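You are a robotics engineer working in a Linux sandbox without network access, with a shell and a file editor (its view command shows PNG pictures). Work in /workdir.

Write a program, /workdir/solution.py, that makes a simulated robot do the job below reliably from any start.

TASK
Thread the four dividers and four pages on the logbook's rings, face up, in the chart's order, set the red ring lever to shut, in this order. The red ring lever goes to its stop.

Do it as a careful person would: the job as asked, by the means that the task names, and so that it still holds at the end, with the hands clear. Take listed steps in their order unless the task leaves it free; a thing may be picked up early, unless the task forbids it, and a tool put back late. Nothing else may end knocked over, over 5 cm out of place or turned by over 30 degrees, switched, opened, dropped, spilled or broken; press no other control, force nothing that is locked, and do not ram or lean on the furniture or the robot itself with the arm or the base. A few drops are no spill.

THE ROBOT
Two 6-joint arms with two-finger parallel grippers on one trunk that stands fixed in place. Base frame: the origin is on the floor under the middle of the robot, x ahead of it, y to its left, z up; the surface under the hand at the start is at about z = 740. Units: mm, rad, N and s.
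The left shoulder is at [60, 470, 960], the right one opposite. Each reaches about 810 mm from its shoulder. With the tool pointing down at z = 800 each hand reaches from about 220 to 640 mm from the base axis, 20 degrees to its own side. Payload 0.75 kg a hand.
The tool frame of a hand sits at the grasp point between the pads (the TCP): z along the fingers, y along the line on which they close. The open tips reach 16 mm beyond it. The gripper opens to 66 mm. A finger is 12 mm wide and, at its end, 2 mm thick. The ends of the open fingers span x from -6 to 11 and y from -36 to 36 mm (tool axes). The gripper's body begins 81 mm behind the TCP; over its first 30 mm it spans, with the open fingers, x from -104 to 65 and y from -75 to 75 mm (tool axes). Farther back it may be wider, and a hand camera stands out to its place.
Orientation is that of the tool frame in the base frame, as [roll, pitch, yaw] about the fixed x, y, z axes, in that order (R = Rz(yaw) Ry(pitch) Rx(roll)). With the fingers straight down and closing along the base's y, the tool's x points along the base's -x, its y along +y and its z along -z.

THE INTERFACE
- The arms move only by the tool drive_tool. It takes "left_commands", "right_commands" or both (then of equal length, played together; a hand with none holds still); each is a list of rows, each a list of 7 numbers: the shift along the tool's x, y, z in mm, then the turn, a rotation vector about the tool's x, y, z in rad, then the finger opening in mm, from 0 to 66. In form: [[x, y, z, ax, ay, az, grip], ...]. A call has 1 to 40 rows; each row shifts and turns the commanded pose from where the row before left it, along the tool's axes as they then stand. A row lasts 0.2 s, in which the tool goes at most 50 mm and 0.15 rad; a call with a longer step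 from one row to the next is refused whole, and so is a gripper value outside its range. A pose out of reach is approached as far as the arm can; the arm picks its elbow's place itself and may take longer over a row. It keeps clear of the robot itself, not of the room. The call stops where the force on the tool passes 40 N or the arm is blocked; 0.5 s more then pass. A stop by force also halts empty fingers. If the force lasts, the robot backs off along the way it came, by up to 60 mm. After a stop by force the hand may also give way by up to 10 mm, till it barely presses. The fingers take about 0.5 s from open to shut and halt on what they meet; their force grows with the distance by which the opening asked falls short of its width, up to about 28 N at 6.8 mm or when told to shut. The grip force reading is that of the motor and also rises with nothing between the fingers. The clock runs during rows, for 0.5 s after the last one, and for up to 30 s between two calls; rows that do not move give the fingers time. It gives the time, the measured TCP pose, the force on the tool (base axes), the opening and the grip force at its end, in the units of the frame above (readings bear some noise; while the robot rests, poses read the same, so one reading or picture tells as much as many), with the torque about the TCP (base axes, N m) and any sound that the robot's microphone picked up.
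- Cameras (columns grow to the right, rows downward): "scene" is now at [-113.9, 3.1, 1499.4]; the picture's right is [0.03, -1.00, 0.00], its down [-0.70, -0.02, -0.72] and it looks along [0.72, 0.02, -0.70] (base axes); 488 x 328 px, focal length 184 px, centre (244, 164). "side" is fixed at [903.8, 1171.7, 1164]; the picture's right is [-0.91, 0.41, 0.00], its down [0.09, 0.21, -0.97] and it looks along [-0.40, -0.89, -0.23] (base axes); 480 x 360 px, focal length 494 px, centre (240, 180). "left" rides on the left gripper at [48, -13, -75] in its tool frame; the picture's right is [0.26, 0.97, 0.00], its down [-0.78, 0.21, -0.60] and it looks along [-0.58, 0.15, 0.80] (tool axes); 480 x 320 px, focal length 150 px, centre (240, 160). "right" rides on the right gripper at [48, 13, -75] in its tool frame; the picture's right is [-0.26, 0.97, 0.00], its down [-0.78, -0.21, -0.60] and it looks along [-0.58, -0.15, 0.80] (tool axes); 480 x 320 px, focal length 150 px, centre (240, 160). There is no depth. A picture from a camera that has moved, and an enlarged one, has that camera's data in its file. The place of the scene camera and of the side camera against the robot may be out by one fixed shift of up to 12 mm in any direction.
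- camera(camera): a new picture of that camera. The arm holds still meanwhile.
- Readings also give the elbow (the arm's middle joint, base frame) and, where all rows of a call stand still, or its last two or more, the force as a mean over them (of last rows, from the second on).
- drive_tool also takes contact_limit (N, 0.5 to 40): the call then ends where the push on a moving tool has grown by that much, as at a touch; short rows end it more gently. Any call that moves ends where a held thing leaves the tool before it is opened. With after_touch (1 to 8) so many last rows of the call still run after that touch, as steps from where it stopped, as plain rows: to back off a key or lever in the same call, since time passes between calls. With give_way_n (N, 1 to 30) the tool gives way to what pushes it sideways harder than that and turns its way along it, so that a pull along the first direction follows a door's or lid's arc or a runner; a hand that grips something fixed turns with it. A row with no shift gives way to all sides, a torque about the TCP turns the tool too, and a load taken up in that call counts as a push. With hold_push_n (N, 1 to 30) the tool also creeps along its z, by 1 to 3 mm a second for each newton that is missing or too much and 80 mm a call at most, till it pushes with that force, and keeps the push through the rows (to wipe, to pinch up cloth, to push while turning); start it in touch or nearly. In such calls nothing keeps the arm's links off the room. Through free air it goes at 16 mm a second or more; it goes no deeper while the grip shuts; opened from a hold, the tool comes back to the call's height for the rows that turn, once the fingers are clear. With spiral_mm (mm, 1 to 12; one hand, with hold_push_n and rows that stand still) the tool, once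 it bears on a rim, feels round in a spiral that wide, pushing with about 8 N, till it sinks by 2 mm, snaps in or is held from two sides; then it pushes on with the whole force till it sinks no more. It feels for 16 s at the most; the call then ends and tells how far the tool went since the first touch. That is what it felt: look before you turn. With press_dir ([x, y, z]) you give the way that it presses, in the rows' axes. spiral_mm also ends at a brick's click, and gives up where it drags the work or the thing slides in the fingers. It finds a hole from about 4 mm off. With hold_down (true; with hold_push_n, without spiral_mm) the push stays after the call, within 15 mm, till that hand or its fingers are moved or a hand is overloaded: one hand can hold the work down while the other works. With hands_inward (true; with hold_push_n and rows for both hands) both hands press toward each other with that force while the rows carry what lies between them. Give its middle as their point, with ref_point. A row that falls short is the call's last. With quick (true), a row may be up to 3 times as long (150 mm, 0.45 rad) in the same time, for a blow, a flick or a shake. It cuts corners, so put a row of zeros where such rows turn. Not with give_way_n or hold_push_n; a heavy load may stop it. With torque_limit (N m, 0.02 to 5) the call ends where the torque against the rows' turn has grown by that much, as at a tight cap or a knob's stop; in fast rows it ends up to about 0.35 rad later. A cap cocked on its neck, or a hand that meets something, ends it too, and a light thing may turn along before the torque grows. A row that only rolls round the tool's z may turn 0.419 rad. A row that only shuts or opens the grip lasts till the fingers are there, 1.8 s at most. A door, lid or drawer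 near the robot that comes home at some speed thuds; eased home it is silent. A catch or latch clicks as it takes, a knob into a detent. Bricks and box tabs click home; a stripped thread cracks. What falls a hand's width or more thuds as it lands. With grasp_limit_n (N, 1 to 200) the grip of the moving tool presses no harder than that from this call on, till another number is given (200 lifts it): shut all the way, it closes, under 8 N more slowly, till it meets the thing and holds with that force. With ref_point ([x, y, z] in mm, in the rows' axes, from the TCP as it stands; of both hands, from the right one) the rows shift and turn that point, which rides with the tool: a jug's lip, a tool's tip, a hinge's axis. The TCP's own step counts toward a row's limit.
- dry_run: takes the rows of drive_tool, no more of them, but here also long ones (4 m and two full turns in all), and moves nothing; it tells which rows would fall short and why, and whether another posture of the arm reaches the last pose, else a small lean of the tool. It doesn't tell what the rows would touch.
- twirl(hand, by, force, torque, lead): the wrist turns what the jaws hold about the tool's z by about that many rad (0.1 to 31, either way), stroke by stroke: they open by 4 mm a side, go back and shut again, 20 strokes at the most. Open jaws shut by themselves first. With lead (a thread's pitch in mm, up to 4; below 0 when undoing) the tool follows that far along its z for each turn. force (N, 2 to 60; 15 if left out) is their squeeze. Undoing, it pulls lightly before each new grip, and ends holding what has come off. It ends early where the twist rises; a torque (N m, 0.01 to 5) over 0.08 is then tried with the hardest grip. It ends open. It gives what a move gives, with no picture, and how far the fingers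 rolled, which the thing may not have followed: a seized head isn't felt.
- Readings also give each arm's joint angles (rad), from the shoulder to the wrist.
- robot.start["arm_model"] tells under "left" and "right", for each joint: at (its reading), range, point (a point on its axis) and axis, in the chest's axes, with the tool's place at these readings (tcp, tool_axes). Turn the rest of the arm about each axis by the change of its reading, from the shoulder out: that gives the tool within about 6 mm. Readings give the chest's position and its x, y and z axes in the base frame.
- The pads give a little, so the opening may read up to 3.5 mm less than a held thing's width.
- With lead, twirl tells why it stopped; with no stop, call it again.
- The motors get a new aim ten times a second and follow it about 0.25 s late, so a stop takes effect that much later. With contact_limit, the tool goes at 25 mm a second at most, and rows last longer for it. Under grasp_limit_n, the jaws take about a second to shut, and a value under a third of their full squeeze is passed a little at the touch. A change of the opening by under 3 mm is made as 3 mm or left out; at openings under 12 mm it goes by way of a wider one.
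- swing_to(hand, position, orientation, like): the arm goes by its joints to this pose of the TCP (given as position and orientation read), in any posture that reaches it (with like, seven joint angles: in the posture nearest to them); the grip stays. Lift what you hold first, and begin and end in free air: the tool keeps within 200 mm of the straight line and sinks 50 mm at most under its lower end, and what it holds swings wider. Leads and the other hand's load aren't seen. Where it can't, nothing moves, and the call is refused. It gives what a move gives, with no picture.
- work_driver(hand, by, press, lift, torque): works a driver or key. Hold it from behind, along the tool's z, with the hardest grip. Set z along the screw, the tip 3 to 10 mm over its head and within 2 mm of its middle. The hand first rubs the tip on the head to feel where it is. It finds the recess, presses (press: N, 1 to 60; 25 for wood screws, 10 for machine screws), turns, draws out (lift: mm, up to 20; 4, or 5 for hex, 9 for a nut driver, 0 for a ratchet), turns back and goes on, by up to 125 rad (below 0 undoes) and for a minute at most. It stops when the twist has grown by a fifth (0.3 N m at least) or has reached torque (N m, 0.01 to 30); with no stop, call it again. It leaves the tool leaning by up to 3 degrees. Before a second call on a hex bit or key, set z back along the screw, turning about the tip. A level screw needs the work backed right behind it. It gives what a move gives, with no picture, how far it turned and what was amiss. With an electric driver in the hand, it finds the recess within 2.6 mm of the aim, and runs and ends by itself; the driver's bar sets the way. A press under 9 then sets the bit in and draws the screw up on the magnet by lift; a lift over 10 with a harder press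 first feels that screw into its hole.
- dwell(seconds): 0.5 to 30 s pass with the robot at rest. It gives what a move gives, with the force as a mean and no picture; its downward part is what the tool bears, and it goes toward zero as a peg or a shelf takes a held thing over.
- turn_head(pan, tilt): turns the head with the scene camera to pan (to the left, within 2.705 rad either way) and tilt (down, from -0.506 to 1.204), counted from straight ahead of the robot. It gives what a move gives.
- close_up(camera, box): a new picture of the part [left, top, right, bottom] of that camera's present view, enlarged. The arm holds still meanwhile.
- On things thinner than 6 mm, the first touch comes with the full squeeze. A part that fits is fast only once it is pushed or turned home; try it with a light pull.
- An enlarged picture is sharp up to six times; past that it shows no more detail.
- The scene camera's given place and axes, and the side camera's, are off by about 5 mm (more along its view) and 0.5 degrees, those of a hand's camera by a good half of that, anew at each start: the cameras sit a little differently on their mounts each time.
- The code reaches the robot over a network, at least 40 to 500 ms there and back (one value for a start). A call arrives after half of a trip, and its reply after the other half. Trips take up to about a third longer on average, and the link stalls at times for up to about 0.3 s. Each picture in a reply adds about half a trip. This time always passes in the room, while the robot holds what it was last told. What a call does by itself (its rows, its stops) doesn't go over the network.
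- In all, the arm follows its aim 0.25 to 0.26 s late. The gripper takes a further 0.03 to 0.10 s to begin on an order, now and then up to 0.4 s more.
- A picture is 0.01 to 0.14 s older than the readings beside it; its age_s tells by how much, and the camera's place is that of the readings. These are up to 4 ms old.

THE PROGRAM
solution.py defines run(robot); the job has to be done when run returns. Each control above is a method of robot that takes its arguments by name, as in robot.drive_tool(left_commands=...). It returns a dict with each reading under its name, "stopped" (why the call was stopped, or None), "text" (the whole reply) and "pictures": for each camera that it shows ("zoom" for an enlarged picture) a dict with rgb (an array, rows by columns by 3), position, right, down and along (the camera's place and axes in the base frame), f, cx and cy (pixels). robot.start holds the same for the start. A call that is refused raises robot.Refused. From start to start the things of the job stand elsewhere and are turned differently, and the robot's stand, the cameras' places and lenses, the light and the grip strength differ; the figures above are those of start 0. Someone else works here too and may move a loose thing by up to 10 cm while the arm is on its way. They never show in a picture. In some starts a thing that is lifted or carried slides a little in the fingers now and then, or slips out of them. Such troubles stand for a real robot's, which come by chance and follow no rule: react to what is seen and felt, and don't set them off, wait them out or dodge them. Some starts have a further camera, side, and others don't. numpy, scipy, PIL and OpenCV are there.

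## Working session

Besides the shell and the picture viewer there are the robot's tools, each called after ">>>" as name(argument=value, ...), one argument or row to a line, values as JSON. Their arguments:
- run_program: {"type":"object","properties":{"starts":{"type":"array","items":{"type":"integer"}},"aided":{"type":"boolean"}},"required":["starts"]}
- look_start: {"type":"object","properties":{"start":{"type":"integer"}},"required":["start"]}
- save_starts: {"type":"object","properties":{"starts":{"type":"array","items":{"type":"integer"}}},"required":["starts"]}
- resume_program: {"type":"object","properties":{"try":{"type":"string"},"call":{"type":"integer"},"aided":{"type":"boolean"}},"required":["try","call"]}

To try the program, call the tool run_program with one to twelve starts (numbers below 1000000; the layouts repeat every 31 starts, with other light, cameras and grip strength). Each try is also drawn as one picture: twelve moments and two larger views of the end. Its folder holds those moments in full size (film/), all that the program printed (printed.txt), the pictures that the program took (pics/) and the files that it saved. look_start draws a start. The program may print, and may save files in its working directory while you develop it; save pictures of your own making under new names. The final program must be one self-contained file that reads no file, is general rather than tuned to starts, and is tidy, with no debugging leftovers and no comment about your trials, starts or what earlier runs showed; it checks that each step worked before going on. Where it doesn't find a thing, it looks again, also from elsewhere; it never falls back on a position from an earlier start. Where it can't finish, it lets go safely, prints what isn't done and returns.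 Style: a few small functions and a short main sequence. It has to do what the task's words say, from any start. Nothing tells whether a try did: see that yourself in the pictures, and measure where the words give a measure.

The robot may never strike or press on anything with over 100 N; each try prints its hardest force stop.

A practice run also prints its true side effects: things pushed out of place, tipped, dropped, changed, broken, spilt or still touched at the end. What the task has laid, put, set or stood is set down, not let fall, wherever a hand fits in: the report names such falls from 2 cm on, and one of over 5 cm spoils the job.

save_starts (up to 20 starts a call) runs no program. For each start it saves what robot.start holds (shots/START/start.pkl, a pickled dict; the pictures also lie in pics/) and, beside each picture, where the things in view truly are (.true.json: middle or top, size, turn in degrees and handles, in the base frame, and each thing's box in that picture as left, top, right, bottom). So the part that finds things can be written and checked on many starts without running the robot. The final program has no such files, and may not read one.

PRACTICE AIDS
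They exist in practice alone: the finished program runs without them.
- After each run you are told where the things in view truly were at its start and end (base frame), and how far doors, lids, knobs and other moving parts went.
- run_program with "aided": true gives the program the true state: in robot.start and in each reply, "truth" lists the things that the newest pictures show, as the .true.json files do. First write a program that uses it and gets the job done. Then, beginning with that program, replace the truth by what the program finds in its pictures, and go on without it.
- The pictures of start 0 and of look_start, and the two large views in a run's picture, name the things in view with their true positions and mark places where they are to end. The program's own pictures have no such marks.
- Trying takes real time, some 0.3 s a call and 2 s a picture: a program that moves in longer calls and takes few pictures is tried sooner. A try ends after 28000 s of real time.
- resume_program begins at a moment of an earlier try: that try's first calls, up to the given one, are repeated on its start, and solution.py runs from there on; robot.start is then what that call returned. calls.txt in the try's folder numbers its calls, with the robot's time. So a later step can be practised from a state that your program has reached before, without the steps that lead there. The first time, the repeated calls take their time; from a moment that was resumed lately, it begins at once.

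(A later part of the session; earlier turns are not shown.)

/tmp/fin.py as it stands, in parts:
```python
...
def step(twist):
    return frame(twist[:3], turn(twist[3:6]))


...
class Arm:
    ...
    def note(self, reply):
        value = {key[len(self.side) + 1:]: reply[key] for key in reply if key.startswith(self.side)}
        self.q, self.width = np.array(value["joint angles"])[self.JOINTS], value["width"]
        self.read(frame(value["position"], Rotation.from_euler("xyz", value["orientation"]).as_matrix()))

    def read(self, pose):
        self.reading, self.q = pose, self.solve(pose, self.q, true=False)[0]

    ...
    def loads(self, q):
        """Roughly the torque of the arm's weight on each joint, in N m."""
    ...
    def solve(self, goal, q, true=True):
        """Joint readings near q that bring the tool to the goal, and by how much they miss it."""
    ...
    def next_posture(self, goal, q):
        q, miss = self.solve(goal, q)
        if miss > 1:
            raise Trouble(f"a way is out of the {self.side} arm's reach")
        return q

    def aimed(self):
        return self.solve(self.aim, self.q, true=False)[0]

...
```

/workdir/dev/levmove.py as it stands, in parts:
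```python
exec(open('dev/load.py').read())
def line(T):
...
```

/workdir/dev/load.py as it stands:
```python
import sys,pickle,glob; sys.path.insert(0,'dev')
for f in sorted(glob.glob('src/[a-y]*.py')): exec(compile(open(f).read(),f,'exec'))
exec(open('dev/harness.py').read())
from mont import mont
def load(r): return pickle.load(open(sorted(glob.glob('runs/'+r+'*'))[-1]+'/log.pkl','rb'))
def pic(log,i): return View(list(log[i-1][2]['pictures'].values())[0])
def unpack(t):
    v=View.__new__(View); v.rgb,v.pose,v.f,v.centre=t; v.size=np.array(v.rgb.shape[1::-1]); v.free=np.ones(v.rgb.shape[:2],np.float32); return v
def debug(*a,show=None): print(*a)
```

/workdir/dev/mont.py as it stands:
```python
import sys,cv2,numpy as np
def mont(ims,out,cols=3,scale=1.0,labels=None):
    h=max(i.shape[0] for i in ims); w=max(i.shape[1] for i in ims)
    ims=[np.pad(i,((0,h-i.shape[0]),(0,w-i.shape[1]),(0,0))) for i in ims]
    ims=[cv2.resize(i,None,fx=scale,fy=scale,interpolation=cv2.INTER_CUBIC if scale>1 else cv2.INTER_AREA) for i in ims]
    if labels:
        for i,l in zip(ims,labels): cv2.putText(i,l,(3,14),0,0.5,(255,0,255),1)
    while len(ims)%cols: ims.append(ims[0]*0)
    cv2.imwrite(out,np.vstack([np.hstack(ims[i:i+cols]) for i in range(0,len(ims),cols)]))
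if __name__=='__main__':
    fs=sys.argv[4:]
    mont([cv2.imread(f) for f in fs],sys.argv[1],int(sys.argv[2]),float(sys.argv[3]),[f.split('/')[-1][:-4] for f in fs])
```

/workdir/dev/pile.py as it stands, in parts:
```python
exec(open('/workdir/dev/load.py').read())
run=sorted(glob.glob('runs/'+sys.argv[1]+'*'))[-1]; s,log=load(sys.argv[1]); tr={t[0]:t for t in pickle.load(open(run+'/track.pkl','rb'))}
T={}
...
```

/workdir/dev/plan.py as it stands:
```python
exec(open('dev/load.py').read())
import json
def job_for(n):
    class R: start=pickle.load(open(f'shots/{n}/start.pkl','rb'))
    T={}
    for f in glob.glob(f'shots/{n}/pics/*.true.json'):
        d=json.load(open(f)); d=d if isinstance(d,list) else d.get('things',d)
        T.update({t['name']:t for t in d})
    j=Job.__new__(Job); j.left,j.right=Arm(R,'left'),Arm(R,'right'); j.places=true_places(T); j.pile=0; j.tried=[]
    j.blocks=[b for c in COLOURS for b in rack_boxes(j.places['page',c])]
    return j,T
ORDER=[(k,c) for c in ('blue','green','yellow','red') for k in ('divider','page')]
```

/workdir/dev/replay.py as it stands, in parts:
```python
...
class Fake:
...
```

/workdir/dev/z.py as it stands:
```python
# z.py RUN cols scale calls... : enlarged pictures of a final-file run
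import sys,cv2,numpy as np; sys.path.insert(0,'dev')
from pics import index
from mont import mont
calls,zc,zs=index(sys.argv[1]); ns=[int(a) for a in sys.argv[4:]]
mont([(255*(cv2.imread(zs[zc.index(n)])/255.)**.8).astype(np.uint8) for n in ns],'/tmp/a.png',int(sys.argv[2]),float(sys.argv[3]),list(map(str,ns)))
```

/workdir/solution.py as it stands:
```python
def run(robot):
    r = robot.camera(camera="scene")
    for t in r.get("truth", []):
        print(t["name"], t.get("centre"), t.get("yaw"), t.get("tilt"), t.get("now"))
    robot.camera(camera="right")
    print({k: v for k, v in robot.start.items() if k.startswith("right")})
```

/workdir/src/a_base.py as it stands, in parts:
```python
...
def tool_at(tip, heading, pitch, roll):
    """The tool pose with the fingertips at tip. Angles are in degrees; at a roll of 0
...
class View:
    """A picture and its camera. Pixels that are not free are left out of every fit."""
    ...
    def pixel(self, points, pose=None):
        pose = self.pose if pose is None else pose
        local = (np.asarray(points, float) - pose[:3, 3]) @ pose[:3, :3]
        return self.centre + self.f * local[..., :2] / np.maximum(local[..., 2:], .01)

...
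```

```bash
cd /workdir && python3 - <<'EOF'
import sys,cv2,numpy as np; sys.path.insert(0,'dev')
from mont import mont
fs=['runs/042_start516011/pics/638_right.png','runs/042_start516011/pics/640_right.png','runs/043_start516011/pics/647_right.png','runs/042_start516011/pics/636_zoom.png']
import glob
print(sorted(glob.glob('runs/042_start516011/pics/63*png')))
ims=[cv2.imread(f) for f in fs]
mont([(255*(i/255.)**.8).astype(np.uint8) for i in ims if i is not None],'/tmp/a.png',2,1.6)
EOF
```

```text
['runs/042_start516011/pics/633_zoom.png', 'runs/042_start516011/pics/634_zoom.png', 'runs/042_start516011/pics/635_zoom.png', 'runs/042_start516011/pics/638_right.png'][ WARN:0@0.044] global loadsave.cpp:275 findDecoder imread_('runs/042_start516011/pics/636_zoom.png'): can't open/read file: check file path/integrity
```

View /tmp/a.png

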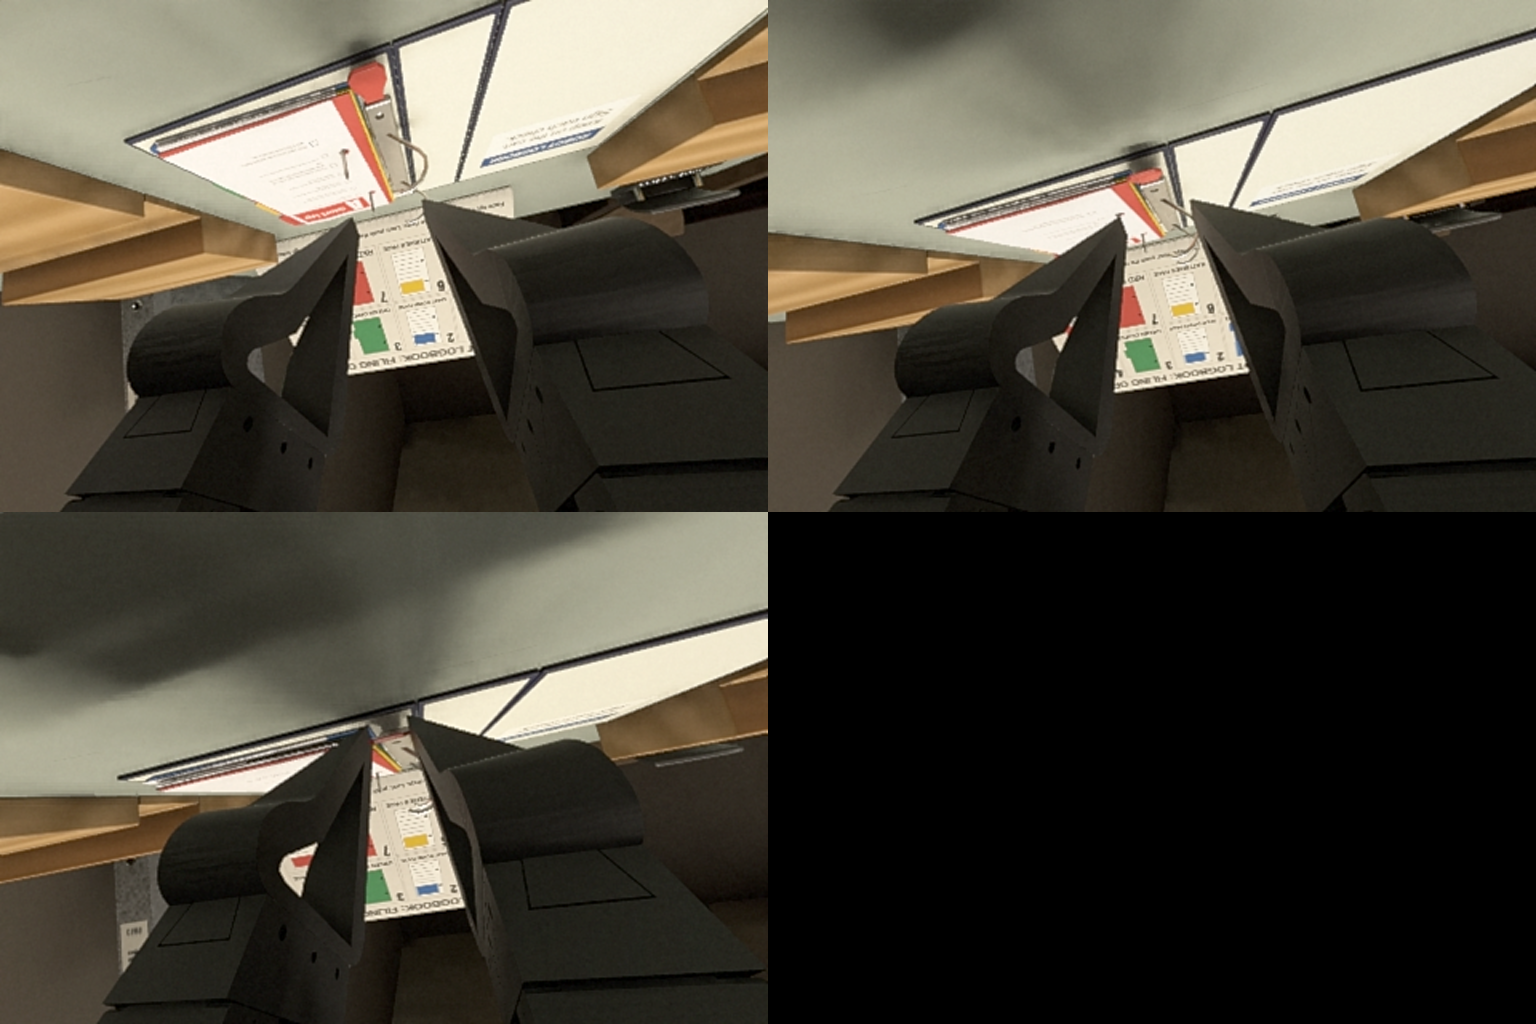

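```bash
cd /workdir && cat > dev/x_close.py <<'EOF'
def show(robot, label):
    T = {t["name"]: t for t in robot.camera(camera="scene").get("truth", [])}
    robot.camera(camera="right")
    print(label, [(n, T[n]["centre"]) for n in ("logbook binder", "red ring lever", "blue divider", "shut down page", "cameras page") if n in T])
def run(robot):
    print({k: v for k, v in robot.start.items() if k in ("right_position", "right_force", "right_width")})
    show(robot, "before")
    r = CLOSE(robot)
    print(r["time"] - robot.start["time"], r["right_position"], r["right_width"], r["right_gripper_force"])
    show(robot, "after")
EOF
(cat dev/x_close.py; echo 'CLOSE = lambda robot: robot.drive_tool(right_commands=[[0]*7]*2)') > solution.py
```

```text
(no output)
```

>>> resume_program(
  try="042_start516011",
  call=589,
  aided=true,
)

```text
start 516011: the program ran to its end; ended at 891 s after 5 calls; force stops 0; side effects: logbook lever is still touched; picture: runs/044_start516011/film.png
truly, at the start (base frame, mm): blue divider middle [553.0, 269.0, 786.0], turned -97.0 degrees; shut down page middle [380.0, -254.0, 762.0], its own corners [[294.0, -204.0, 761.0], [294.0, -312.0, 762.0], [465.0, -312.0, 762.0], [465.0, -204.0, 762.0]], 100% lying open; green divider middle [547.0, -413.0, 786.0], turned -90.0 degrees; cameras page middle [380.0, 436.0, 762.0], its own corners [[295.0, 486.0, 761.0], [295.0, 378.0, 761.0], [466.0, 378.0, 762.0], [466.0, 486.0, 762.0]], 100% lying open; yellow divider middle [545.0, 444.0, 786.0], turned -85.0 degrees; batteries page middle [380.0, -388.0, 762.0], its own corners [[294.0, -338.0, 761.0], [294.0, -446.0, 761.0], [465.0, -446.0, 762.0], [465.0, -338.0, 762.0]], 100% lying open; red divider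 middle [568.0, -250.0, 786.0], turned -90.0 degrees; start up page middle [380.0, 302.0, 762.0], its own corners [[295.0, 352.0, 761.0], [295.0, 244.0, 761.0], [466.0, 244.0, 762.0], [466.0, 352.0, 762.0]], 100% lying open; logbook binder middle [516.0, -63.0, 756.0], turned -89.0 degrees; red ring lever middle [429.0, 0.0, 751.0], turned to 45.0 degrees (shut 0.0, open 45.0); logbook front cover middle [514.0, 142.0, 741.0], turned to -0.0 degrees (shut 90.0, open 0.0); logbook ring bow middle [515.0, 14.0, 774.0], turned to 45.0 degrees (shut 0.0, open 45.0); logbook spine middle [515.0, 40.0, 741.0], turned to -0.0 degrees (shut 90.0, open 0.0)
truly, at the end (base frame, mm): blue divider middle [515.0, -70.0, 744.0], turned -92.0 degrees; shut down page middle [516.0, -74.0, 745.0], its own corners [[430.0, -25.0, 745.0], [432.0, -133.0, 745.0], [603.0, -130.0, 745.0], [601.0, -22.0, 745.0]], 100% lying open; green divider middle [519.0, -69.0, 746.0], turned -89.0 degrees; cameras page middle [517.0, -66.0, 747.0], its own corners [[432.0, -15.0, 747.0], [431.0, -123.0, 747.0], [602.0, -124.0, 747.0], [603.0, -16.0, 747.0]], 100% lying open; yellow divider middle [519.0, -69.0, 748.0], turned -89.0 degrees; batteries page middle [517.0, -67.0, 749.0], its own corners [[432.0, -15.0, 749.0], [430.0, -123.0, 749.0], [601.0, -126.0, 749.0], [603.0, -18.0, 749.0]], 100% lying open; red divider middle [518.0, -71.0, 750.0], turned -90.0 degrees; start up page middle [520.0, -66.0, 751.0], its own corners [[433.0, -18.0, 751.0], [436.0, -126.0, 750.0], [607.0, -121.0, 750.0], [604.0, -13.0, 751.0]], 100% lying open; logbook binder middle [518.0, -58.0, 756.0], turned -90.0 degrees; red ring lever middle [430.0, 6.0, 751.0], turned to 44.9 degrees (shut 0.0, open 45.0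); logbook ring bow middle [517.0, 19.0, 774.0], turned to 44.9 degrees (shut 0.0, open 45.0); logbook spine middle [517.0, 45.0, 742.0], turned to -0.0 degrees (shut 90.0, open 0.0); logbook front cover middle [517.0, 147.0, 741.0], turned to -0.0 degrees (shut 90.0, open 0.0); filing chart middle [769.0, -56.0, 873.0], turned -91.0 degrees
truly, parts that move: red ring lever turns from 0 (shut) to 45 (open) degrees: 45 at the start, 44.9 to 45 on the way, 44.9 at the end; logbook front cover turns from 90 (shut) to 0 (open) degrees: -0 at the start, -0 to -0 on the way, -0 at the end; logbook ring bow turns from 0 (shut) to 45 (open) degrees: 45 at the start, 44.9 to 45 on the way, 44.9 at the end; logbook spine turns from 90 (shut) to 0 (open) degrees: -0 at the start, -0 to -0 on the way, -0 at the end; hole punch lever turns from 0 (shut) to 16 (open) degrees: -0 at the start, -0 to -0 on the way, -0 at the end
{'right_position': [408.3, 2.0, 758.7], 'right_force': [0.9, 2.4, -0.6], 'right_width': 30.0}
before [('logbook binder', [518.0, -59.0, 756.0]), ('red ring lever', [430.0, 4.0, 751.0]), ('blue divider', [516.0, -72.0, 744.0]), ('shut down page', [517.0, -75.0, 745.0]), ('cameras page', [517.0, -66.0, 747.0])]
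1.3000000000000682 [408.2, 1.9, 758.7] 17.0 29.8
after [('logbook binder', [518.0, -58.0, 756.0]), ('red ring lever', [430.0, 6.0, 751.0]), ('blue divider', [515.0, -70.0, 744.0]), ('shut down page', [516.0, -74.0, 745.0]), ('cameras page', [517.0, -66.0, 747.0])]
```

```bash
cd /workdir && cat dev/pics.py; python3 dev/z.py 042_start516011 2 1.5 579 580 581 601
```

```text
# pics.py RUN : list the program's own camera pictures by call number (final-file runs)
import sys,glob,json,numpy as np
def index(run):
    calls=[l.split() for l in open(f'runs/{run}/calls.txt') if l[0].isdigit()]
    zc=[int(c[0]) for c in calls if c[3]=='close_up']
    zs=sorted(glob.glob(f'runs/{run}/pics/*_zoom.png'),key=lambda p:int(p.split('/')[-1].split('_')[0]))
    return calls,zc,zs
if __name__=='__main__':
    calls,zc,zs=index(sys.argv[1]); print(len(zc),len(zs))
    print(' '.join(c[0]+c[3][:2] for c in calls[int(sys.argv[2]):int(sys.argv[3])] if c[3]!='drive_tool'))
```

View /tmp/a.png

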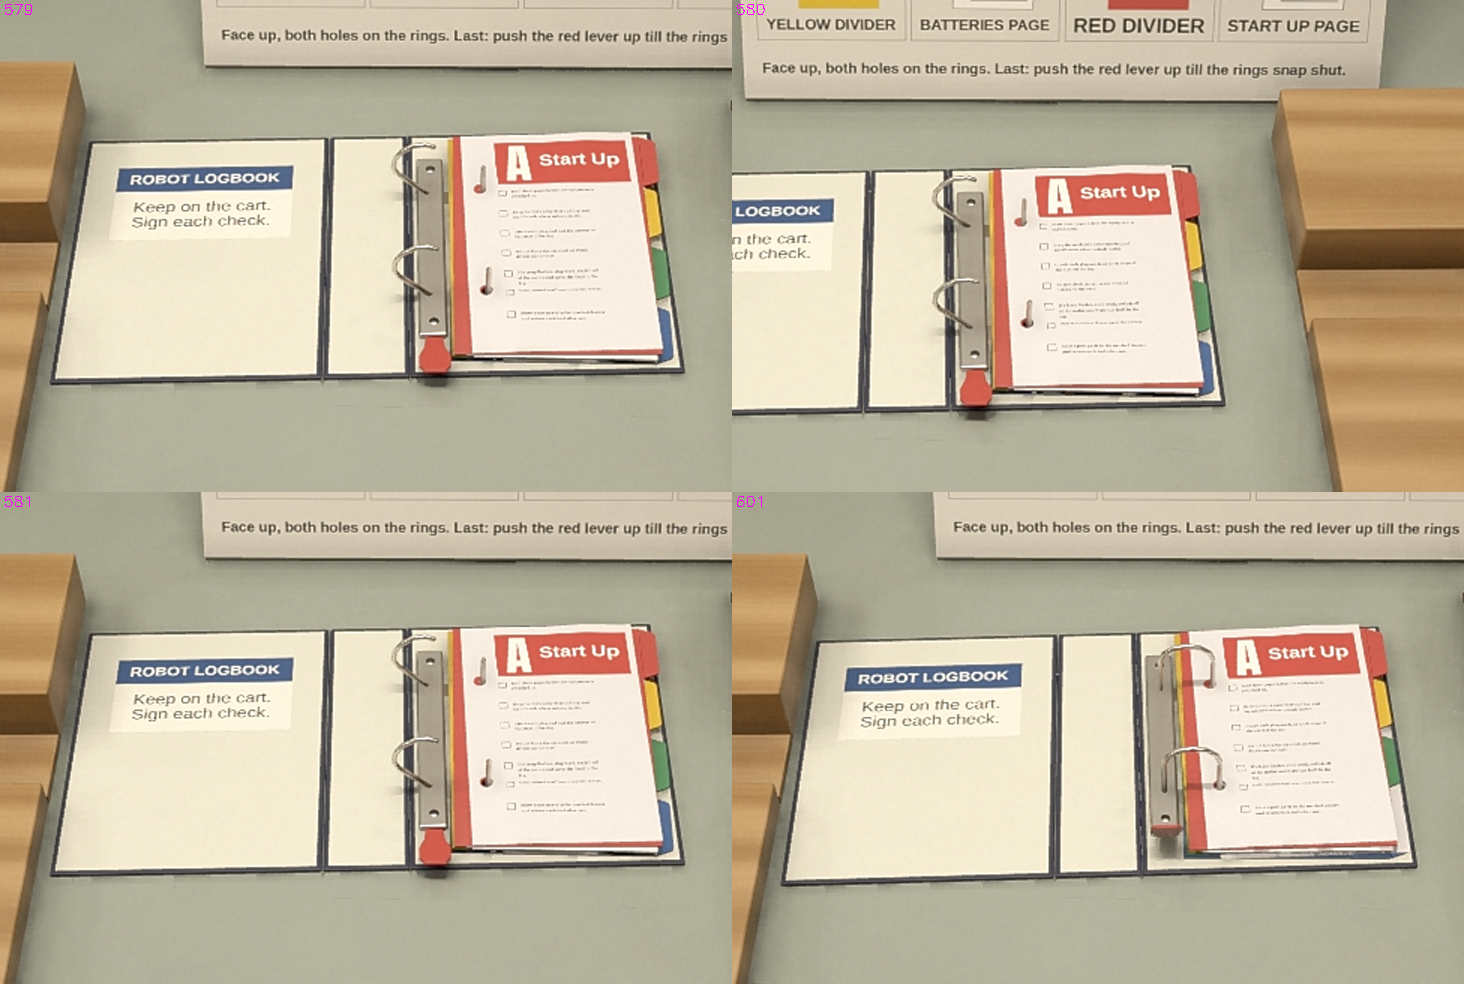

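```bash
cd /workdir && ls runs/044_start516011/pics runs/044_start516011/film; python3 - <<'EOF'
import sys,cv2,numpy as np,json,glob; sys.path.insert(0,'dev')
from mont import mont
fs=['runs/042_start516011/pics/638_right.png','runs/042_start516011/pics/640_right.png']+sorted(glob.glob('runs/044_start516011/pics/*right.png'))
for f in fs: print(f,json.load(open(f[:-3]+'json')))
ims=[cv2.imread(f)[y:y+110,60:300] for f,y in zip(fs,(30,70,100,100))]
mont([(255*(i/255.)**.7).astype(np.uint8) for i in ims if i is not None],'/tmp/a.png',2,3.6)
EOF
```

```text
runs/044_start516011/film:
00_0s.png
01_35s.png
02_70s.png
03_112s.png
04_161s.png
05_230s.png
06_321s.png
07_444s.png
08_616s.png
09_721s.png
10_851s.png
11_891s.png

runs/044_start516011/pics:
645_scene.json
645_scene.png
646_right.json
646_right.png
648_scene.json
648_scene.png
649_right.json
649_right.png
runs/042_start516011/pics/638_right.png {'position': [322.9, 9.2, 851.1], 'right': [0.1784, 0.9577, 0.2258], 'down': [0.1584, -0.2544, 0.9541], 'along': [0.9711, -0.1344, -0.197], 'f': 149.6, 'cx': 240.0, 'cy': 160.0, 'age_s': 0.025}
runs/042_start516011/pics/640_right.png {'position': [309.2, 14.8, 808.5], 'right': [0.184, 0.9551, 0.232], 'down': [0.1515, -0.2607, 0.9534], 'along': [0.9712, -0.1403, -0.1926], 'f': 149.6, 'cx': 240.0, 'cy': 160.0, 'age_s': 0.013}
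runs/044_start516011/pics/646_right.png {'position': [322.4, 12.9, 779.5], 'right': [0.172, 0.9587, 0.2263], 'down': [0.1566, -0.2535, 0.9546], 'along': [0.9725, -0.1288, -0.1937], 'f': 149.6, 'cx': 240.0, 'cy': 160.0, 'age_s': 0.033}
runs/044_start516011/pics/649_right.png {'position': [322.4, 12.8, 779.6], 'right': [0.1725, 0.9589, 0.2254], 'down': [0.1577, -0.2528, 0.9546], 'along': [0.9723, -0.1291, -0.1948], 'f': 149.6, 'cx': 240.0, 'cy': 160.0, 'age_s': 0.041}
```

View /tmp/a.png

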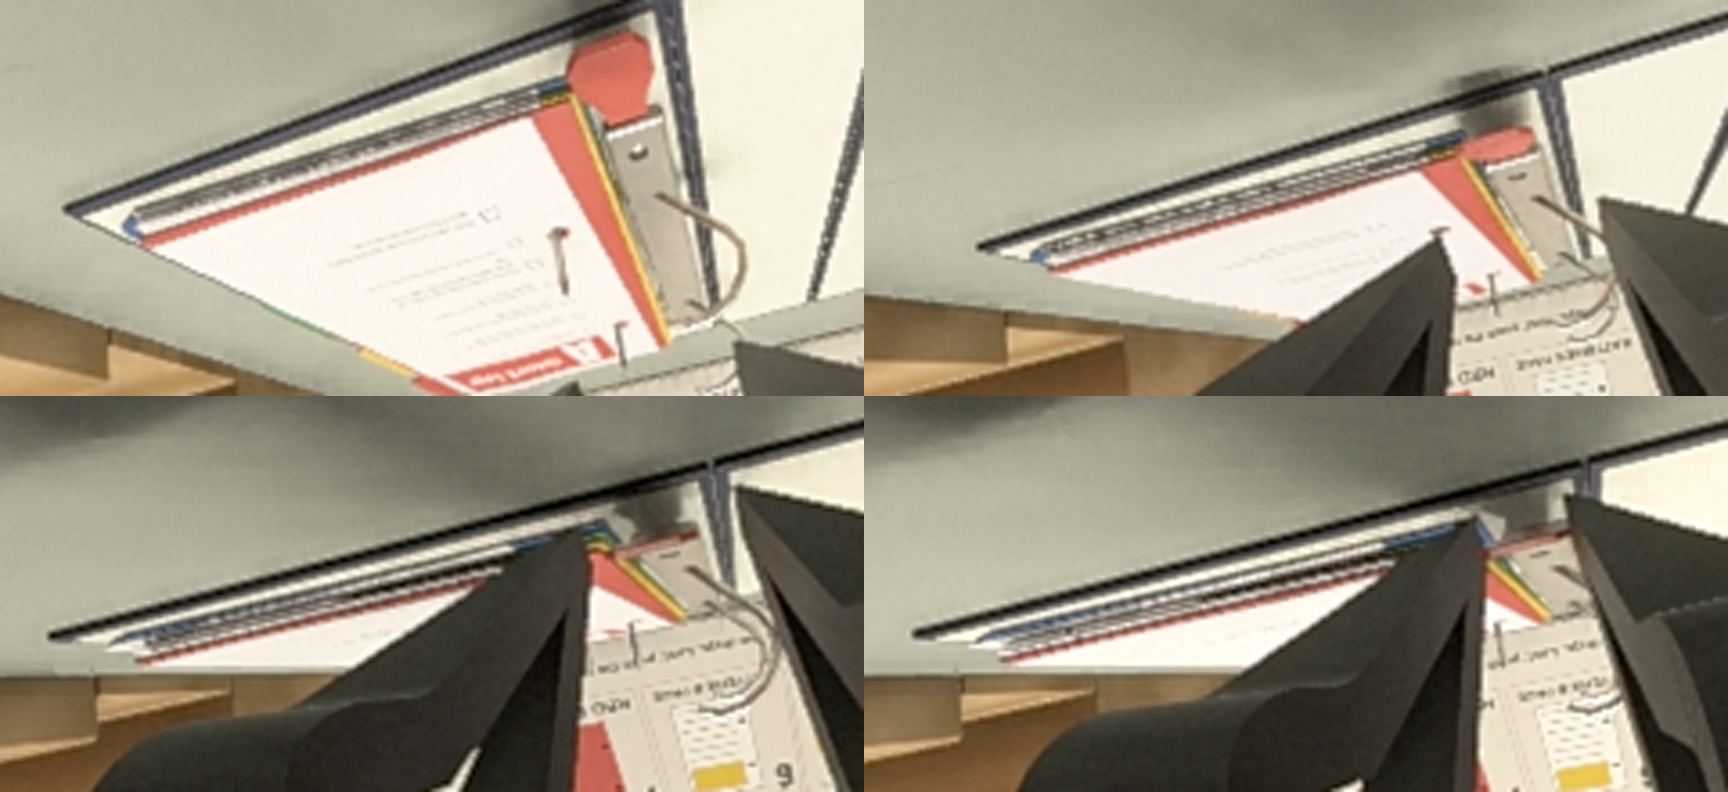

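```bash
cd /workdir && ls -d runs/03[6-9]* | wc -l; for r in runs/039*; do echo $r; grep -A8 "lever pitch" $r/dbg.txt | cut -c1-170; done 2>/dev/null; cat dev/p_lever.py | head -40
```

```text
22
runs/039_start153392
576 lever pitch 60 right 0
578 fix right [-1.  -0.5 -0.3  0.1 -0.3  0.1] 0.6 182 194
580 fix right [-0.4 -0.2  1.8 -0.3  0.  -0.1] 1.8 125 152
580 target 0.82 [-0. -0. -0.]
602 check ('binder', 'white') 0.98 [-1.4  0.5 -0.6]
603 red 0.0
runs/039_start329097
574 lever pitch 56 right 0
576 fix right [-2.5 -0.  -1.6 -0.  -0.2  0.3] 1.0 174 187
578 fix right [-0.3 -0.3  0.6 -0.2  0.2  0. ] 1.1 141 158
578 target 0.89 [-0.  0. -0.]
598 check ('binder', 'white') 0.91 [ 0.3  0.7 -0.4]
599 red 0.0
runs/039_start371624
580 lever pitch 60 right 0
582 fix right [-1.2  0.6 -1.6 -0.   0.1  0.2] 1.0 172 185
584 fix right [-0.4 -0.2  1.4 -0.3 -0.  -0.1] 1.6 115 135
584 target 0.85 [-0. -0. -0.]
603 check ('binder', 'white') 0.93 [-0.5 -0.5 -0.5]
604 red 0.0
runs/039_start401208
537 lever pitch 60 right 0
539 fix right [-1.4  0.4 -1.4 -0.1  0.1  0.3] 0.8 177 187
541 fix right [-0.3  0.1  0.6 -0.1  0.  -0. ] 0.7 138 158
541 target 0.87 [-0.  0. -0.]
561 check ('binder', 'white') 0.94 [-0.1 -0.8 -0.8]
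562 red 0.0
runs/039_start49208
runs/039_start544508
704 lever pitch 60 right 0
706 fix right [ 0.8  0.5 -0.7 -0.2  0.3  0.2] 0.9 168 179
708 fix right [ 0.1  0.1  1.4 -0.3  0.1 -0.1] 1.5 113 123
708 target 0.92 [-0. -0. -0.]
725 check ('binder', 'white') 0.93 [-3.9  0.   0. ]
726 red 0.0
runs/039_start59085
574 lever pitch 60 right 0
576 fix right [-2.8 -0.5 -2.   0.1  0.   0.5] 1.5 165 178
578 fix right [ 0.3 -0.3 -0.3  0.  -0.   0. ] 0.4 125 156
578 target 0.81 [0. 0. 0.]
599 check ('binder', 'white') 0.89 [-0.6  0.4 -0.2]
600 red 0.0
runs/039_start592160
533 lever pitch 60 right 0
535 fix right [-1.2  0.4 -0.7 -0.2 -0.   0.1] 0.6 157 173
537 fix right [-0.2 -0.1 -0.2  0.   0.   0. ] 0.3 124 148
537 target 0.84 [-0. -0. -0.]
558 check ('binder', 'white') 0.88 [-0.6 -2.1 -1.1]
559 red 0.0
runs/039_start661364
564 lever pitch 60 right 0
566 fix right [ 0.6 -0.6  0.3 -0.3  0.2 -0.2] 1.1 144 156
568 fix right [-0.  -0.1  0.8 -0.1  0.2 -0.1] 1.0 83 107
568 target 0.78 [-0.  0. -0.]
589 check ('binder', 'white') 0.9 [2.1 0.8 0.3]
590 red 0.0
runs/039_start73732
546 lever pitch 52 right 0
548 fix right [-0.8 -1.1 -0.2 -0.1  0.2  0.3] 1.0 191 199
550 fix right [-0.4  0.1  1.4 -0.3  0.1 -0.1] 1.8 119 155
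550 target 0.77 [-0.1 -0.  -0. ]
572 check ('binder', 'white') 0.99 [-2.3 -3.1  0.7]
573 red 0.0
runs/039_start834416
531 lever pitch 60 right 0
533 fix right [-0.6 -0.2 -1.5  0.   0.1  0.1] 0.9 171 179
535 fix right [-0.2 -0.1  1.  -0.3  0.1 -0. ] 1.5 147 164
535 target 0.9 [-0.  0. -0.]
556 check ('binder', 'white') 0.91 [-2.7  0.9 -0.4]
557 red 0.0
runs/039_start95784
523 lever pitch 60 right 0
525 fix right [-0.7 -0.1 -2.2 -0.1 -0.1 -0.1] 1.0 160 171
527 fix right [-0.2 -0.   0.5 -0.   0.1  0.1] 0.5 124 152
527 target 0.82 [-0.  0.  0.]
547 check ('binder', 'white') 0.91 [-2.9 -0.2 -0.8]
548 red 0.0
exec(open('dev/plan.py').read())
np.set_printoptions(precision=2)
s,L=load('026_start3')
for i,(n,k,r) in enumerate(L):
    if n=='drive_tool' and 20<i<45: print(i+1,len(k['right_commands']),r['right_joint angles'],r['right_width'],[l for l in r['text'].split('\n') if 'reach' in l])
for n in (0,1,3,5,10,13,20,29):
    j,T=job_for(n); B=j.places[BINDER]
    for arm in (j.right,j.left):
        print(n, B[:2,3].round(), round(np.degrees(yaw_of(B))), arm.side, *[''.join('Y' if arm.posture(B@tool_at((-91,32,8),0,p,roll)) is not None else '.' for p in range(40,141,5)) for roll in (-90,90)])
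```

```bash
cd /workdir && (cat src/a_base.py; cat <<'EOF'
def run(robot):
    pose = tool_at((425, 110, 800), -90, 35, -90)
    r = robot.swing_to(hand="left", position=pose[:3,3].tolist(), orientation=Rotation.from_matrix(pose[:3,:3]).as_euler("xyz").tolist())
    for cam,k in (("left",3),("scene",6)):
        v = View(robot.camera(camera=cam)["pictures"][cam]); u = v.pixel((430,5,752)); h = v.size/k/2; u = np.clip(u,h,v.size-h)
        robot.close_up(camera=cam, box=[*map(float,u-h),*map(float,u+h)])
EOF
) > solution.py
```

```text
(no output)
```

>>> resume_program(
  try="042_start516011",
  call=589,
  aided=true,
)

```text
start 516011: the program ran to its end; ended at 893 s after 5 calls; force stops 0; side effects: none; picture: runs/045_start516011/film.png
truly, at the start (base frame, mm): blue divider middle [553.0, 269.0, 786.0], turned -97.0 degrees; shut down page middle [380.0, -254.0, 762.0], its own corners [[294.0, -204.0, 761.0], [294.0, -312.0, 762.0], [465.0, -312.0, 762.0], [465.0, -204.0, 762.0]], 100% lying open; green divider middle [547.0, -413.0, 786.0], turned -90.0 degrees; cameras page middle [380.0, 436.0, 762.0], its own corners [[295.0, 486.0, 761.0], [295.0, 378.0, 761.0], [466.0, 378.0, 762.0], [466.0, 486.0, 762.0]], 100% lying open; yellow divider middle [545.0, 444.0, 786.0], turned -85.0 degrees; batteries page middle [380.0, -388.0, 762.0], its own corners [[294.0, -338.0, 761.0], [294.0, -446.0, 761.0], [465.0, -446.0, 762.0], [465.0, -338.0, 762.0]], 100% lying open; red divider middle [568.0, -250.0, 786.0], turned -90.0 degrees; start up page middle [380.0, 302.0, 762.0], its own corners [[295.0, 352.0, 761.0], [295.0, 244.0, 761.0], [466.0, 244.0, 762.0], [466.0, 352.0, 762.0]], 100% lying open; logbook binder middle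 [516.0, -63.0, 756.0], turned -89.0 degrees; red ring lever middle [429.0, 0.0, 751.0], turned to 45.0 degrees (shut 0.0, open 45.0); logbook front cover middle [514.0, 142.0, 741.0], turned to -0.0 degrees (shut 90.0, open 0.0); logbook ring bow middle [515.0, 14.0, 774.0], turned to 45.0 degrees (shut 0.0, open 45.0); logbook spine middle [515.0, 40.0, 741.0], turned to -0.0 degrees (shut 90.0, open 0.0)
truly, at the end (base frame, mm): blue divider middle [516.0, -72.0, 744.0], turned -91.0 degrees; shut down page middle [517.0, -75.0, 745.0], its own corners [[430.0, -27.0, 745.0], [433.0, -135.0, 745.0], [604.0, -130.0, 745.0], [601.0, -23.0, 745.0]], 100% lying open; green divider middle [519.0, -69.0, 746.0], turned -89.0 degrees; cameras page middle [517.0, -66.0, 747.0], its own corners [[432.0, -16.0, 747.0], [432.0, -124.0, 747.0], [603.0, -125.0, 747.0], [603.0, -17.0, 747.0]], 100% lying open; yellow divider middle [520.0, -69.0, 748.0], turned -89.0 degrees; batteries page middle [517.0, -67.0, 749.0], its own corners [[432.0, -15.0, 749.0], [430.0, -123.0, 749.0], [601.0, -126.0, 749.0], [603.0, -18.0, 749.0]], 100% lying open; red divider middle [518.0, -72.0, 750.0], turned -90.0 degrees; start up page middle [520.0, -66.0, 751.0], its own corners [[433.0, -19.0, 751.0], [436.0, -127.0, 751.0], [607.0, -121.0, 751.0], [604.0, -13.0, 751.0]], 100% lying open; logbook binder middle [518.0, -59.0, 756.0], turned -89.0 degrees; red ring lever middle [430.0, 4.0, 751.0], turned to 45.0 degrees (shut 0.0, open 45.0); logbook ring bow middle [517.0, 18.0, 774.0], turned to 45.0 degrees (shut 0.0, open 45.0); logbook spine middle [517.0, 44.0, 741.0], turned to -0.0 degrees (shut 90.0, open 0.0); logbook front cover middle [515.0, 146.0, 741.0], turned to -0.0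 degrees (shut 90.0, open 0.0); filing chart middle [769.0, -56.0, 873.0], turned -91.0 degrees
truly, parts that move: red ring lever turns from 0 (shut) to 45 (open) degrees: 45 at the start, 45 to 45 on the way, 45 at the end; logbook front cover turns from 90 (shut) to 0 (open) degrees: -0 at the start, -0 to -0 on the way, -0 at the end; logbook ring bow turns from 0 (shut) to 45 (open) degrees: 45 at the start, 45 to 45 on the way, 45 at the end; logbook spine turns from 90 (shut) to 0 (open) degrees: -0 at the start, -0 to -0 on the way, -0 at the end
```

```bash
cd /workdir && python3 dev/mont.py /tmp/a.png 2 1.8 runs/045_start516011/pics/*zoom.png
```

```text
(no output)
```

View /tmp/a.png

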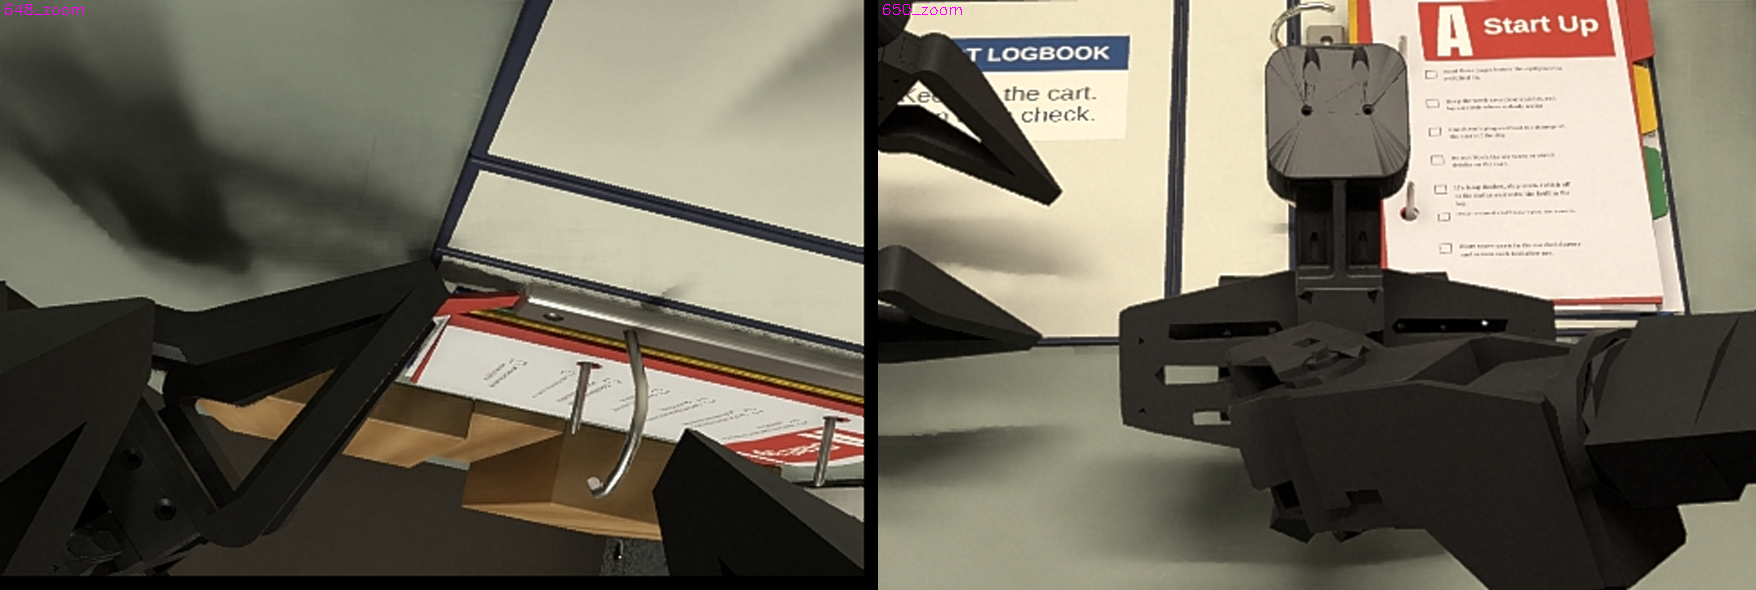

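```bash
cd /workdir && cat > dev/levtrack.py <<'EOF'
exec(open('dev/load.py').read())
for run in sorted(glob.glob('runs/'+sys.argv[1]+'*')):
    try: L=[l.split() for l in open(run+'/dbg.txt') if ' lever pitch' in l]
    except OSError: continue
    if not L: continue
    T=[t for t in pickle.load(open(run+'/track.pkl','rb')) if t[0]>int(L[0][0]) and t[1]==L[0][4]]
    out=[]
    for n,side,pose,op,err,places in T[1:]:
        out.append(','.join(f'{v:.1f}' for v in put(inv(places[BINDER])@pose,TIP)-(-93.5,32,7)))
        if op==0: break
    print(run[5:],*L[0][3:],' | '.join(out))
EOF
python3 dev/levtrack.py 03[6-9]
```

```text
038_start10342 48 left 0 -8.6,-2.6,33.3 | 9.2,5.3,-1.1 | 7.6,6.1,-2.0 | 3.0,3.6,-3.0 | 3.0,3.1,-2.6
038_start1266 44 left 0 -14.6,3.6,22.4 | -3.1,0.5,-4.2 | -2.0,3.7,-4.4 | -1.8,1.0,-3.8 | -2.9,-0.1,-3.7
038_start155109 44 right 0 -12.0,1.0,32.6 | 1.6,-0.9,0.9 | 0.7,-0.2,0.8 | 0.9,-0.0,1.0
038_start2387 60 right 0 -6.6,4.3,33.6 | 5.1,-1.4,1.9 | 4.7,-1.6,1.1 | 2.4,-0.7,-0.1 | 2.8,-0.5,0.2
038_start31036 56 right 0 -9.6,3.1,33.5 | 3.5,0.5,0.8 | 2.1,0.6,-1.8 | 1.7,-0.5,-1.2 | 1.8,-0.8,-0.9
038_start372013 60 right 0 -10.9,-1.5,27.3 | 1.7,0.4,1.2 | -0.1,-0.3,-0.3 | -0.0,-0.2,0.0
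038_start620356 60 right 0 -4.4,1.0,30.4 | 3.8,-2.9,-2.2 | 1.1,-3.3,-4.0 | 0.6,-3.3,-3.8 | 0.8,-3.1,-3.7
038_start930022 48 right 0 -9.9,-0.7,32.1 | 0.0,-2.8,-1.2 | 0.6,-2.8,-0.8 | 0.2,-2.5,-0.9 | 0.1,-2.3,-0.8
039_start153392 60 right 0 -5.1,1.6,34.1 | 3.2,0.6,-0.4 | 1.3,-1.2,-2.4 | 0.0,-0.5,-1.3 | 0.1,-0.4,-1.2
039_start329097 56 right 0 -8.6,0.5,35.3 | 1.5,-0.5,3.0 | -0.9,0.8,1.7 | 0.9,-1.4,-2.0 | 0.8,-1.1,-1.9
039_start371624 60 right 0 -6.5,0.9,36.0 | 0.2,-1.4,1.2 | -1.1,0.2,-0.5 | -0.9,0.2,-0.4
039_start401208 60 right 0 -8.3,-0.0,36.9 | 1.7,-2.6,-1.3 | 0.6,0.1,0.1 | 1.1,-1.0,0.3
039_start544508 60 right 0 -9.8,-0.8,25.7 | 1.1,-0.3,-0.0 | 1.0,-0.2,-0.0
039_start59085 60 right 0 -7.5,3.3,34.5 | 4.8,-0.6,0.3 | 4.1,-0.7,-0.3 | 2.7,-1.2,-1.9 | 3.0,-1.3,-1.7
039_start592160 60 right 0 -5.9,2.4,31.4 | 3.8,-4.8,-3.0 | 3.0,-3.1,-2.4 | 2.1,-3.4,-2.5 | 2.5,-3.1,-2.1
039_start661364 60 right 0 -9.7,-4.4,24.9 | -1.8,-4.8,-5.1 | -0.2,-5.1,-5.1 | -0.8,-3.6,-3.2 | -1.4,-4.0,-3.2
039_start73732 52 right 0 -11.2,-0.7,32.4 | 3.9,0.1,1.7 | 3.1,-1.0,0.9 | 0.6,-2.7,-2.1 | 0.4,-2.1,-2.0
039_start834416 60 right 0 -5.8,2.6,34.9 | 3.5,-1.8,0.4 | 3.6,-1.4,0.4 | 1.8,-2.2,-1.0 | 1.6,-2.3,-0.7
039_start95784 60 right 0 -10.6,3.6,35.5 | 3.6,2.5,2.6 | 1.7,2.1,0.5 | 2.1,1.0,0.5 | 1.6,1.0,0.3
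```

```bash
cd /workdir && cat > dev/levq.py <<'EOF'
exec(open('dev/replay.py').read())
def debug(*a,**k):
    if a[0]=='lever pitch': ON.append(1); print(a)
def lever_snap(job,g): raise EOFError
ON=[]
_g=Arm.glide
def glide(self,*goals,pace=3):
    q0=self.q.copy(); sl=self.slack.copy(); t=self.next_posture(goals[-1],q0)
    _g(self,*goals,pace=pace)
    if ON:
        f=lambda v:' '.join(f'{1e3*x:6.1f}' for x in v)
        print('move',f(t-q0),'| slack',f(sl[(t>q0).astype(int),np.arange(6)]),'| over',f(np.sign(t-q0)*(self.q-t)))
Arm.glide=glide
R=Fake(*load(sys.argv[1]))
try: main_run(R)
except EOFError: pass
print(JOB[0].right.slack*1e3)
EOF
export OPENBLAS_NUM_THREADS=1 OMP_NUM_THREADS=1
(timeout 560 python3 dev/levq.py 039_start592160 > /tmp/q1.txt 2>&1 & timeout 560 python3 dev/levq.py 039_start661364 > /tmp/q2.txt 2>&1; wait); cat /tmp/q1.txt /tmp/q2.txt
```

```text
('lever pitch', 60, 'right', 0)
move  -25.4   78.9   -8.8  -44.5  -64.2   38.1 | slack    9.1   11.6    3.3   11.5    3.6   10.3 | over    5.5    9.7   -1.0   19.4   -9.2   18.3
move    5.5   -9.7   -1.0   19.5   -9.2  -18.3 | slack   -4.6   22.9    3.8    2.8    8.2   12.7 | over   -2.9   -9.3    1.5  -17.9   -8.8  -11.9
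move    2.9   -9.3    1.5   17.8   -8.8  -11.9 | slack   -3.2   27.6   10.2   11.7   12.6   18.7 | over   -3.4   -8.1   -1.7   -6.5   -8.8    0.8
[[ 6.4 31.7  3.8  1.8 17.  18.3]
 [-1.5  6.7 11.  14.9  8.7  1.2]]
('lever pitch', 60, 'right', 0)
move  -26.0   70.2  -26.3  -50.5  -57.1   45.4 | slack   -0.4    6.4   16.0  -10.0  -10.0   13.7 | over   -6.5   13.4   -2.0    8.0  -17.5   22.2
move   -6.5  -13.4   -1.9    7.9  -17.6  -22.1 | slack    2.9   29.3   17.0   16.7   -1.2   10.9 | over   -1.8  -12.9   -3.2  -12.6  -12.2  -17.1
move   -1.8  -12.9   -3.2   12.6  -12.2  -17.1 | slack    3.8   35.0   18.6   23.0    4.8   19.4 | over   -2.2   -7.3   -3.5   -6.8   -8.6  -11.0
[[  4.9  35.   20.3 -10.    9.1  24.9]
 [  6.1  -0.3   0.9  26.4  15.7   2.5]]
```

```bash
cd /workdir && cat > dev/slackdata.py <<'EOF'
# aims and readings of all glides, rebuilt from the logged rows
exec(open('dev/load.py').read())
class R0: pass
D={}
for run in sorted(glob.glob('runs/03[89]*')):
    try: start,log=pickle.load(open(run+'/log.pkl','rb'))
    except Exception: continue
    r=R0(); r.start=start; arms={s:Arm(r,s) for s in('left','right')}; rows=[]
    for i,(n,k,rep) in enumerate(log):
        for s,a in arms.items():
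            if n=='drive_tool' and s+'_commands' in k:
                c=np.array(k[s+'_commands']); q0=a.q.copy(); aims=[a.aim]
                for row in c: aims.append(aims[-1]@step(row))
                a.note(rep); a.aim=aims[-1]
                if rep['stopped'] or 'out of reach' in rep['text']: a.aim=a.reading; continue
                gl=len(c)>3 and abs(c[-3:-1,:6]).max()<1e-6
                far=a.solve(aims[-2 if gl else -1],a.q,true=False)[0]
                rows.append((i+1,s,gl,q0,a.q.copy(),far,a.loads(a.q),c[-1,6],len(c),a.aimed()))
    D[run[5:]]=rows; del log
pickle.dump(D,open('cases/slack.pkl','wb'))
EOF
python3 dev/slackdata.py && cat > dev/slackfit.py <<'EOF'
import pickle,numpy as np
np.set_printoptions(precision=1,suppress=True,linewidth=200)
D=pickle.load(open('cases/slack.pkl','rb'))
for j in range(6):
    print('joint',j); AX=[];AY=[];P=[]
    for run,rows in D.items():
      for side in ('right',):
        X=[];Y=[]
        for n,s,gl,q0,q,far,ld,op,cnt,_ in rows:
            if s==side and gl and abs(q[j]-q0[j])>.002:
                w=np.sign(q[j]-q0[j]); X.append([ld[j],w,w*abs(ld[j]),w*min(abs(q[j]-q0[j]),.03)/.03]); Y.append(1e3*(far[j]-q[j]))
        X=np.array(X);Y=np.array(Y); p=np.linalg.solve(X.T@X+1e-3*np.eye(4),X.T@Y); AX.append(X);AY.append(Y)
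        P.append(np.r_[p,(Y-X@p).std(),X[:,0].mean(),X[:,0].std()])
    print(' per start mean',np.mean(P,0),'sd',np.std(P,0))
    X=np.concatenate(AX);Y=np.concatenate(AY); p=np.linalg.solve(X.T@X+1e-3*np.eye(4),X.T@Y); print(' global',p,(Y-X@p).std())
EOF
python3 dev/slackfit.py
```

```text
joint 0
 per start mean [ 0.   3.8  0.  -5.6  4.5  0.   0. ] sd [0.  1.8 0.  3.3 1.5 0.  0. ]
 global [ 0.   4.   0.  -5.9] 5.629907896180173
joint 1
 per start mean [-1.2 11.7  0.9 -0.9  5.6  8.1  1.7] sd [0.4 4.2 0.5 1.8 1.1 0.5 0.3]
 global [-1.2 12.   0.8 -0.7] 6.94676538788911
joint 2
 per start mean [ 0.2  7.7 -0.6 -0.5  5.   3.   1.1] sd [1.3 2.8 0.7 2.7 1.1 0.3 0.1]
 global [ 0.1  8.1 -0.7 -0.6] 6.804129299839699
joint 3
 per start mean [-2.9  4.1 -0.1 -1.7  9.5 -0.3  0.2] sd [11.   3.9  8.2  3.2  2.   0.1  0. ]
 global [-2.7  4.1 -0.5 -1.5] 10.654940142623074
joint 4
 per start mean [ 3.1  3.4  1.7 -3.   6.2 -0.5  0.2] sd [6.7 3.1 5.4 2.  0.9 0.1 0. ]
 global [ 2.4  2.8  3.2 -2.8] 7.67493229829626
joint 5
 per start mean [-81.2   3.4  11.9  -0.2   9.6   0.1   0. ] sd [38.9  2.7 30.1  2.9  1.6  0.   0. ]
 global [-80.9   3.4   9.2   0. ] 10.275771351923117
```

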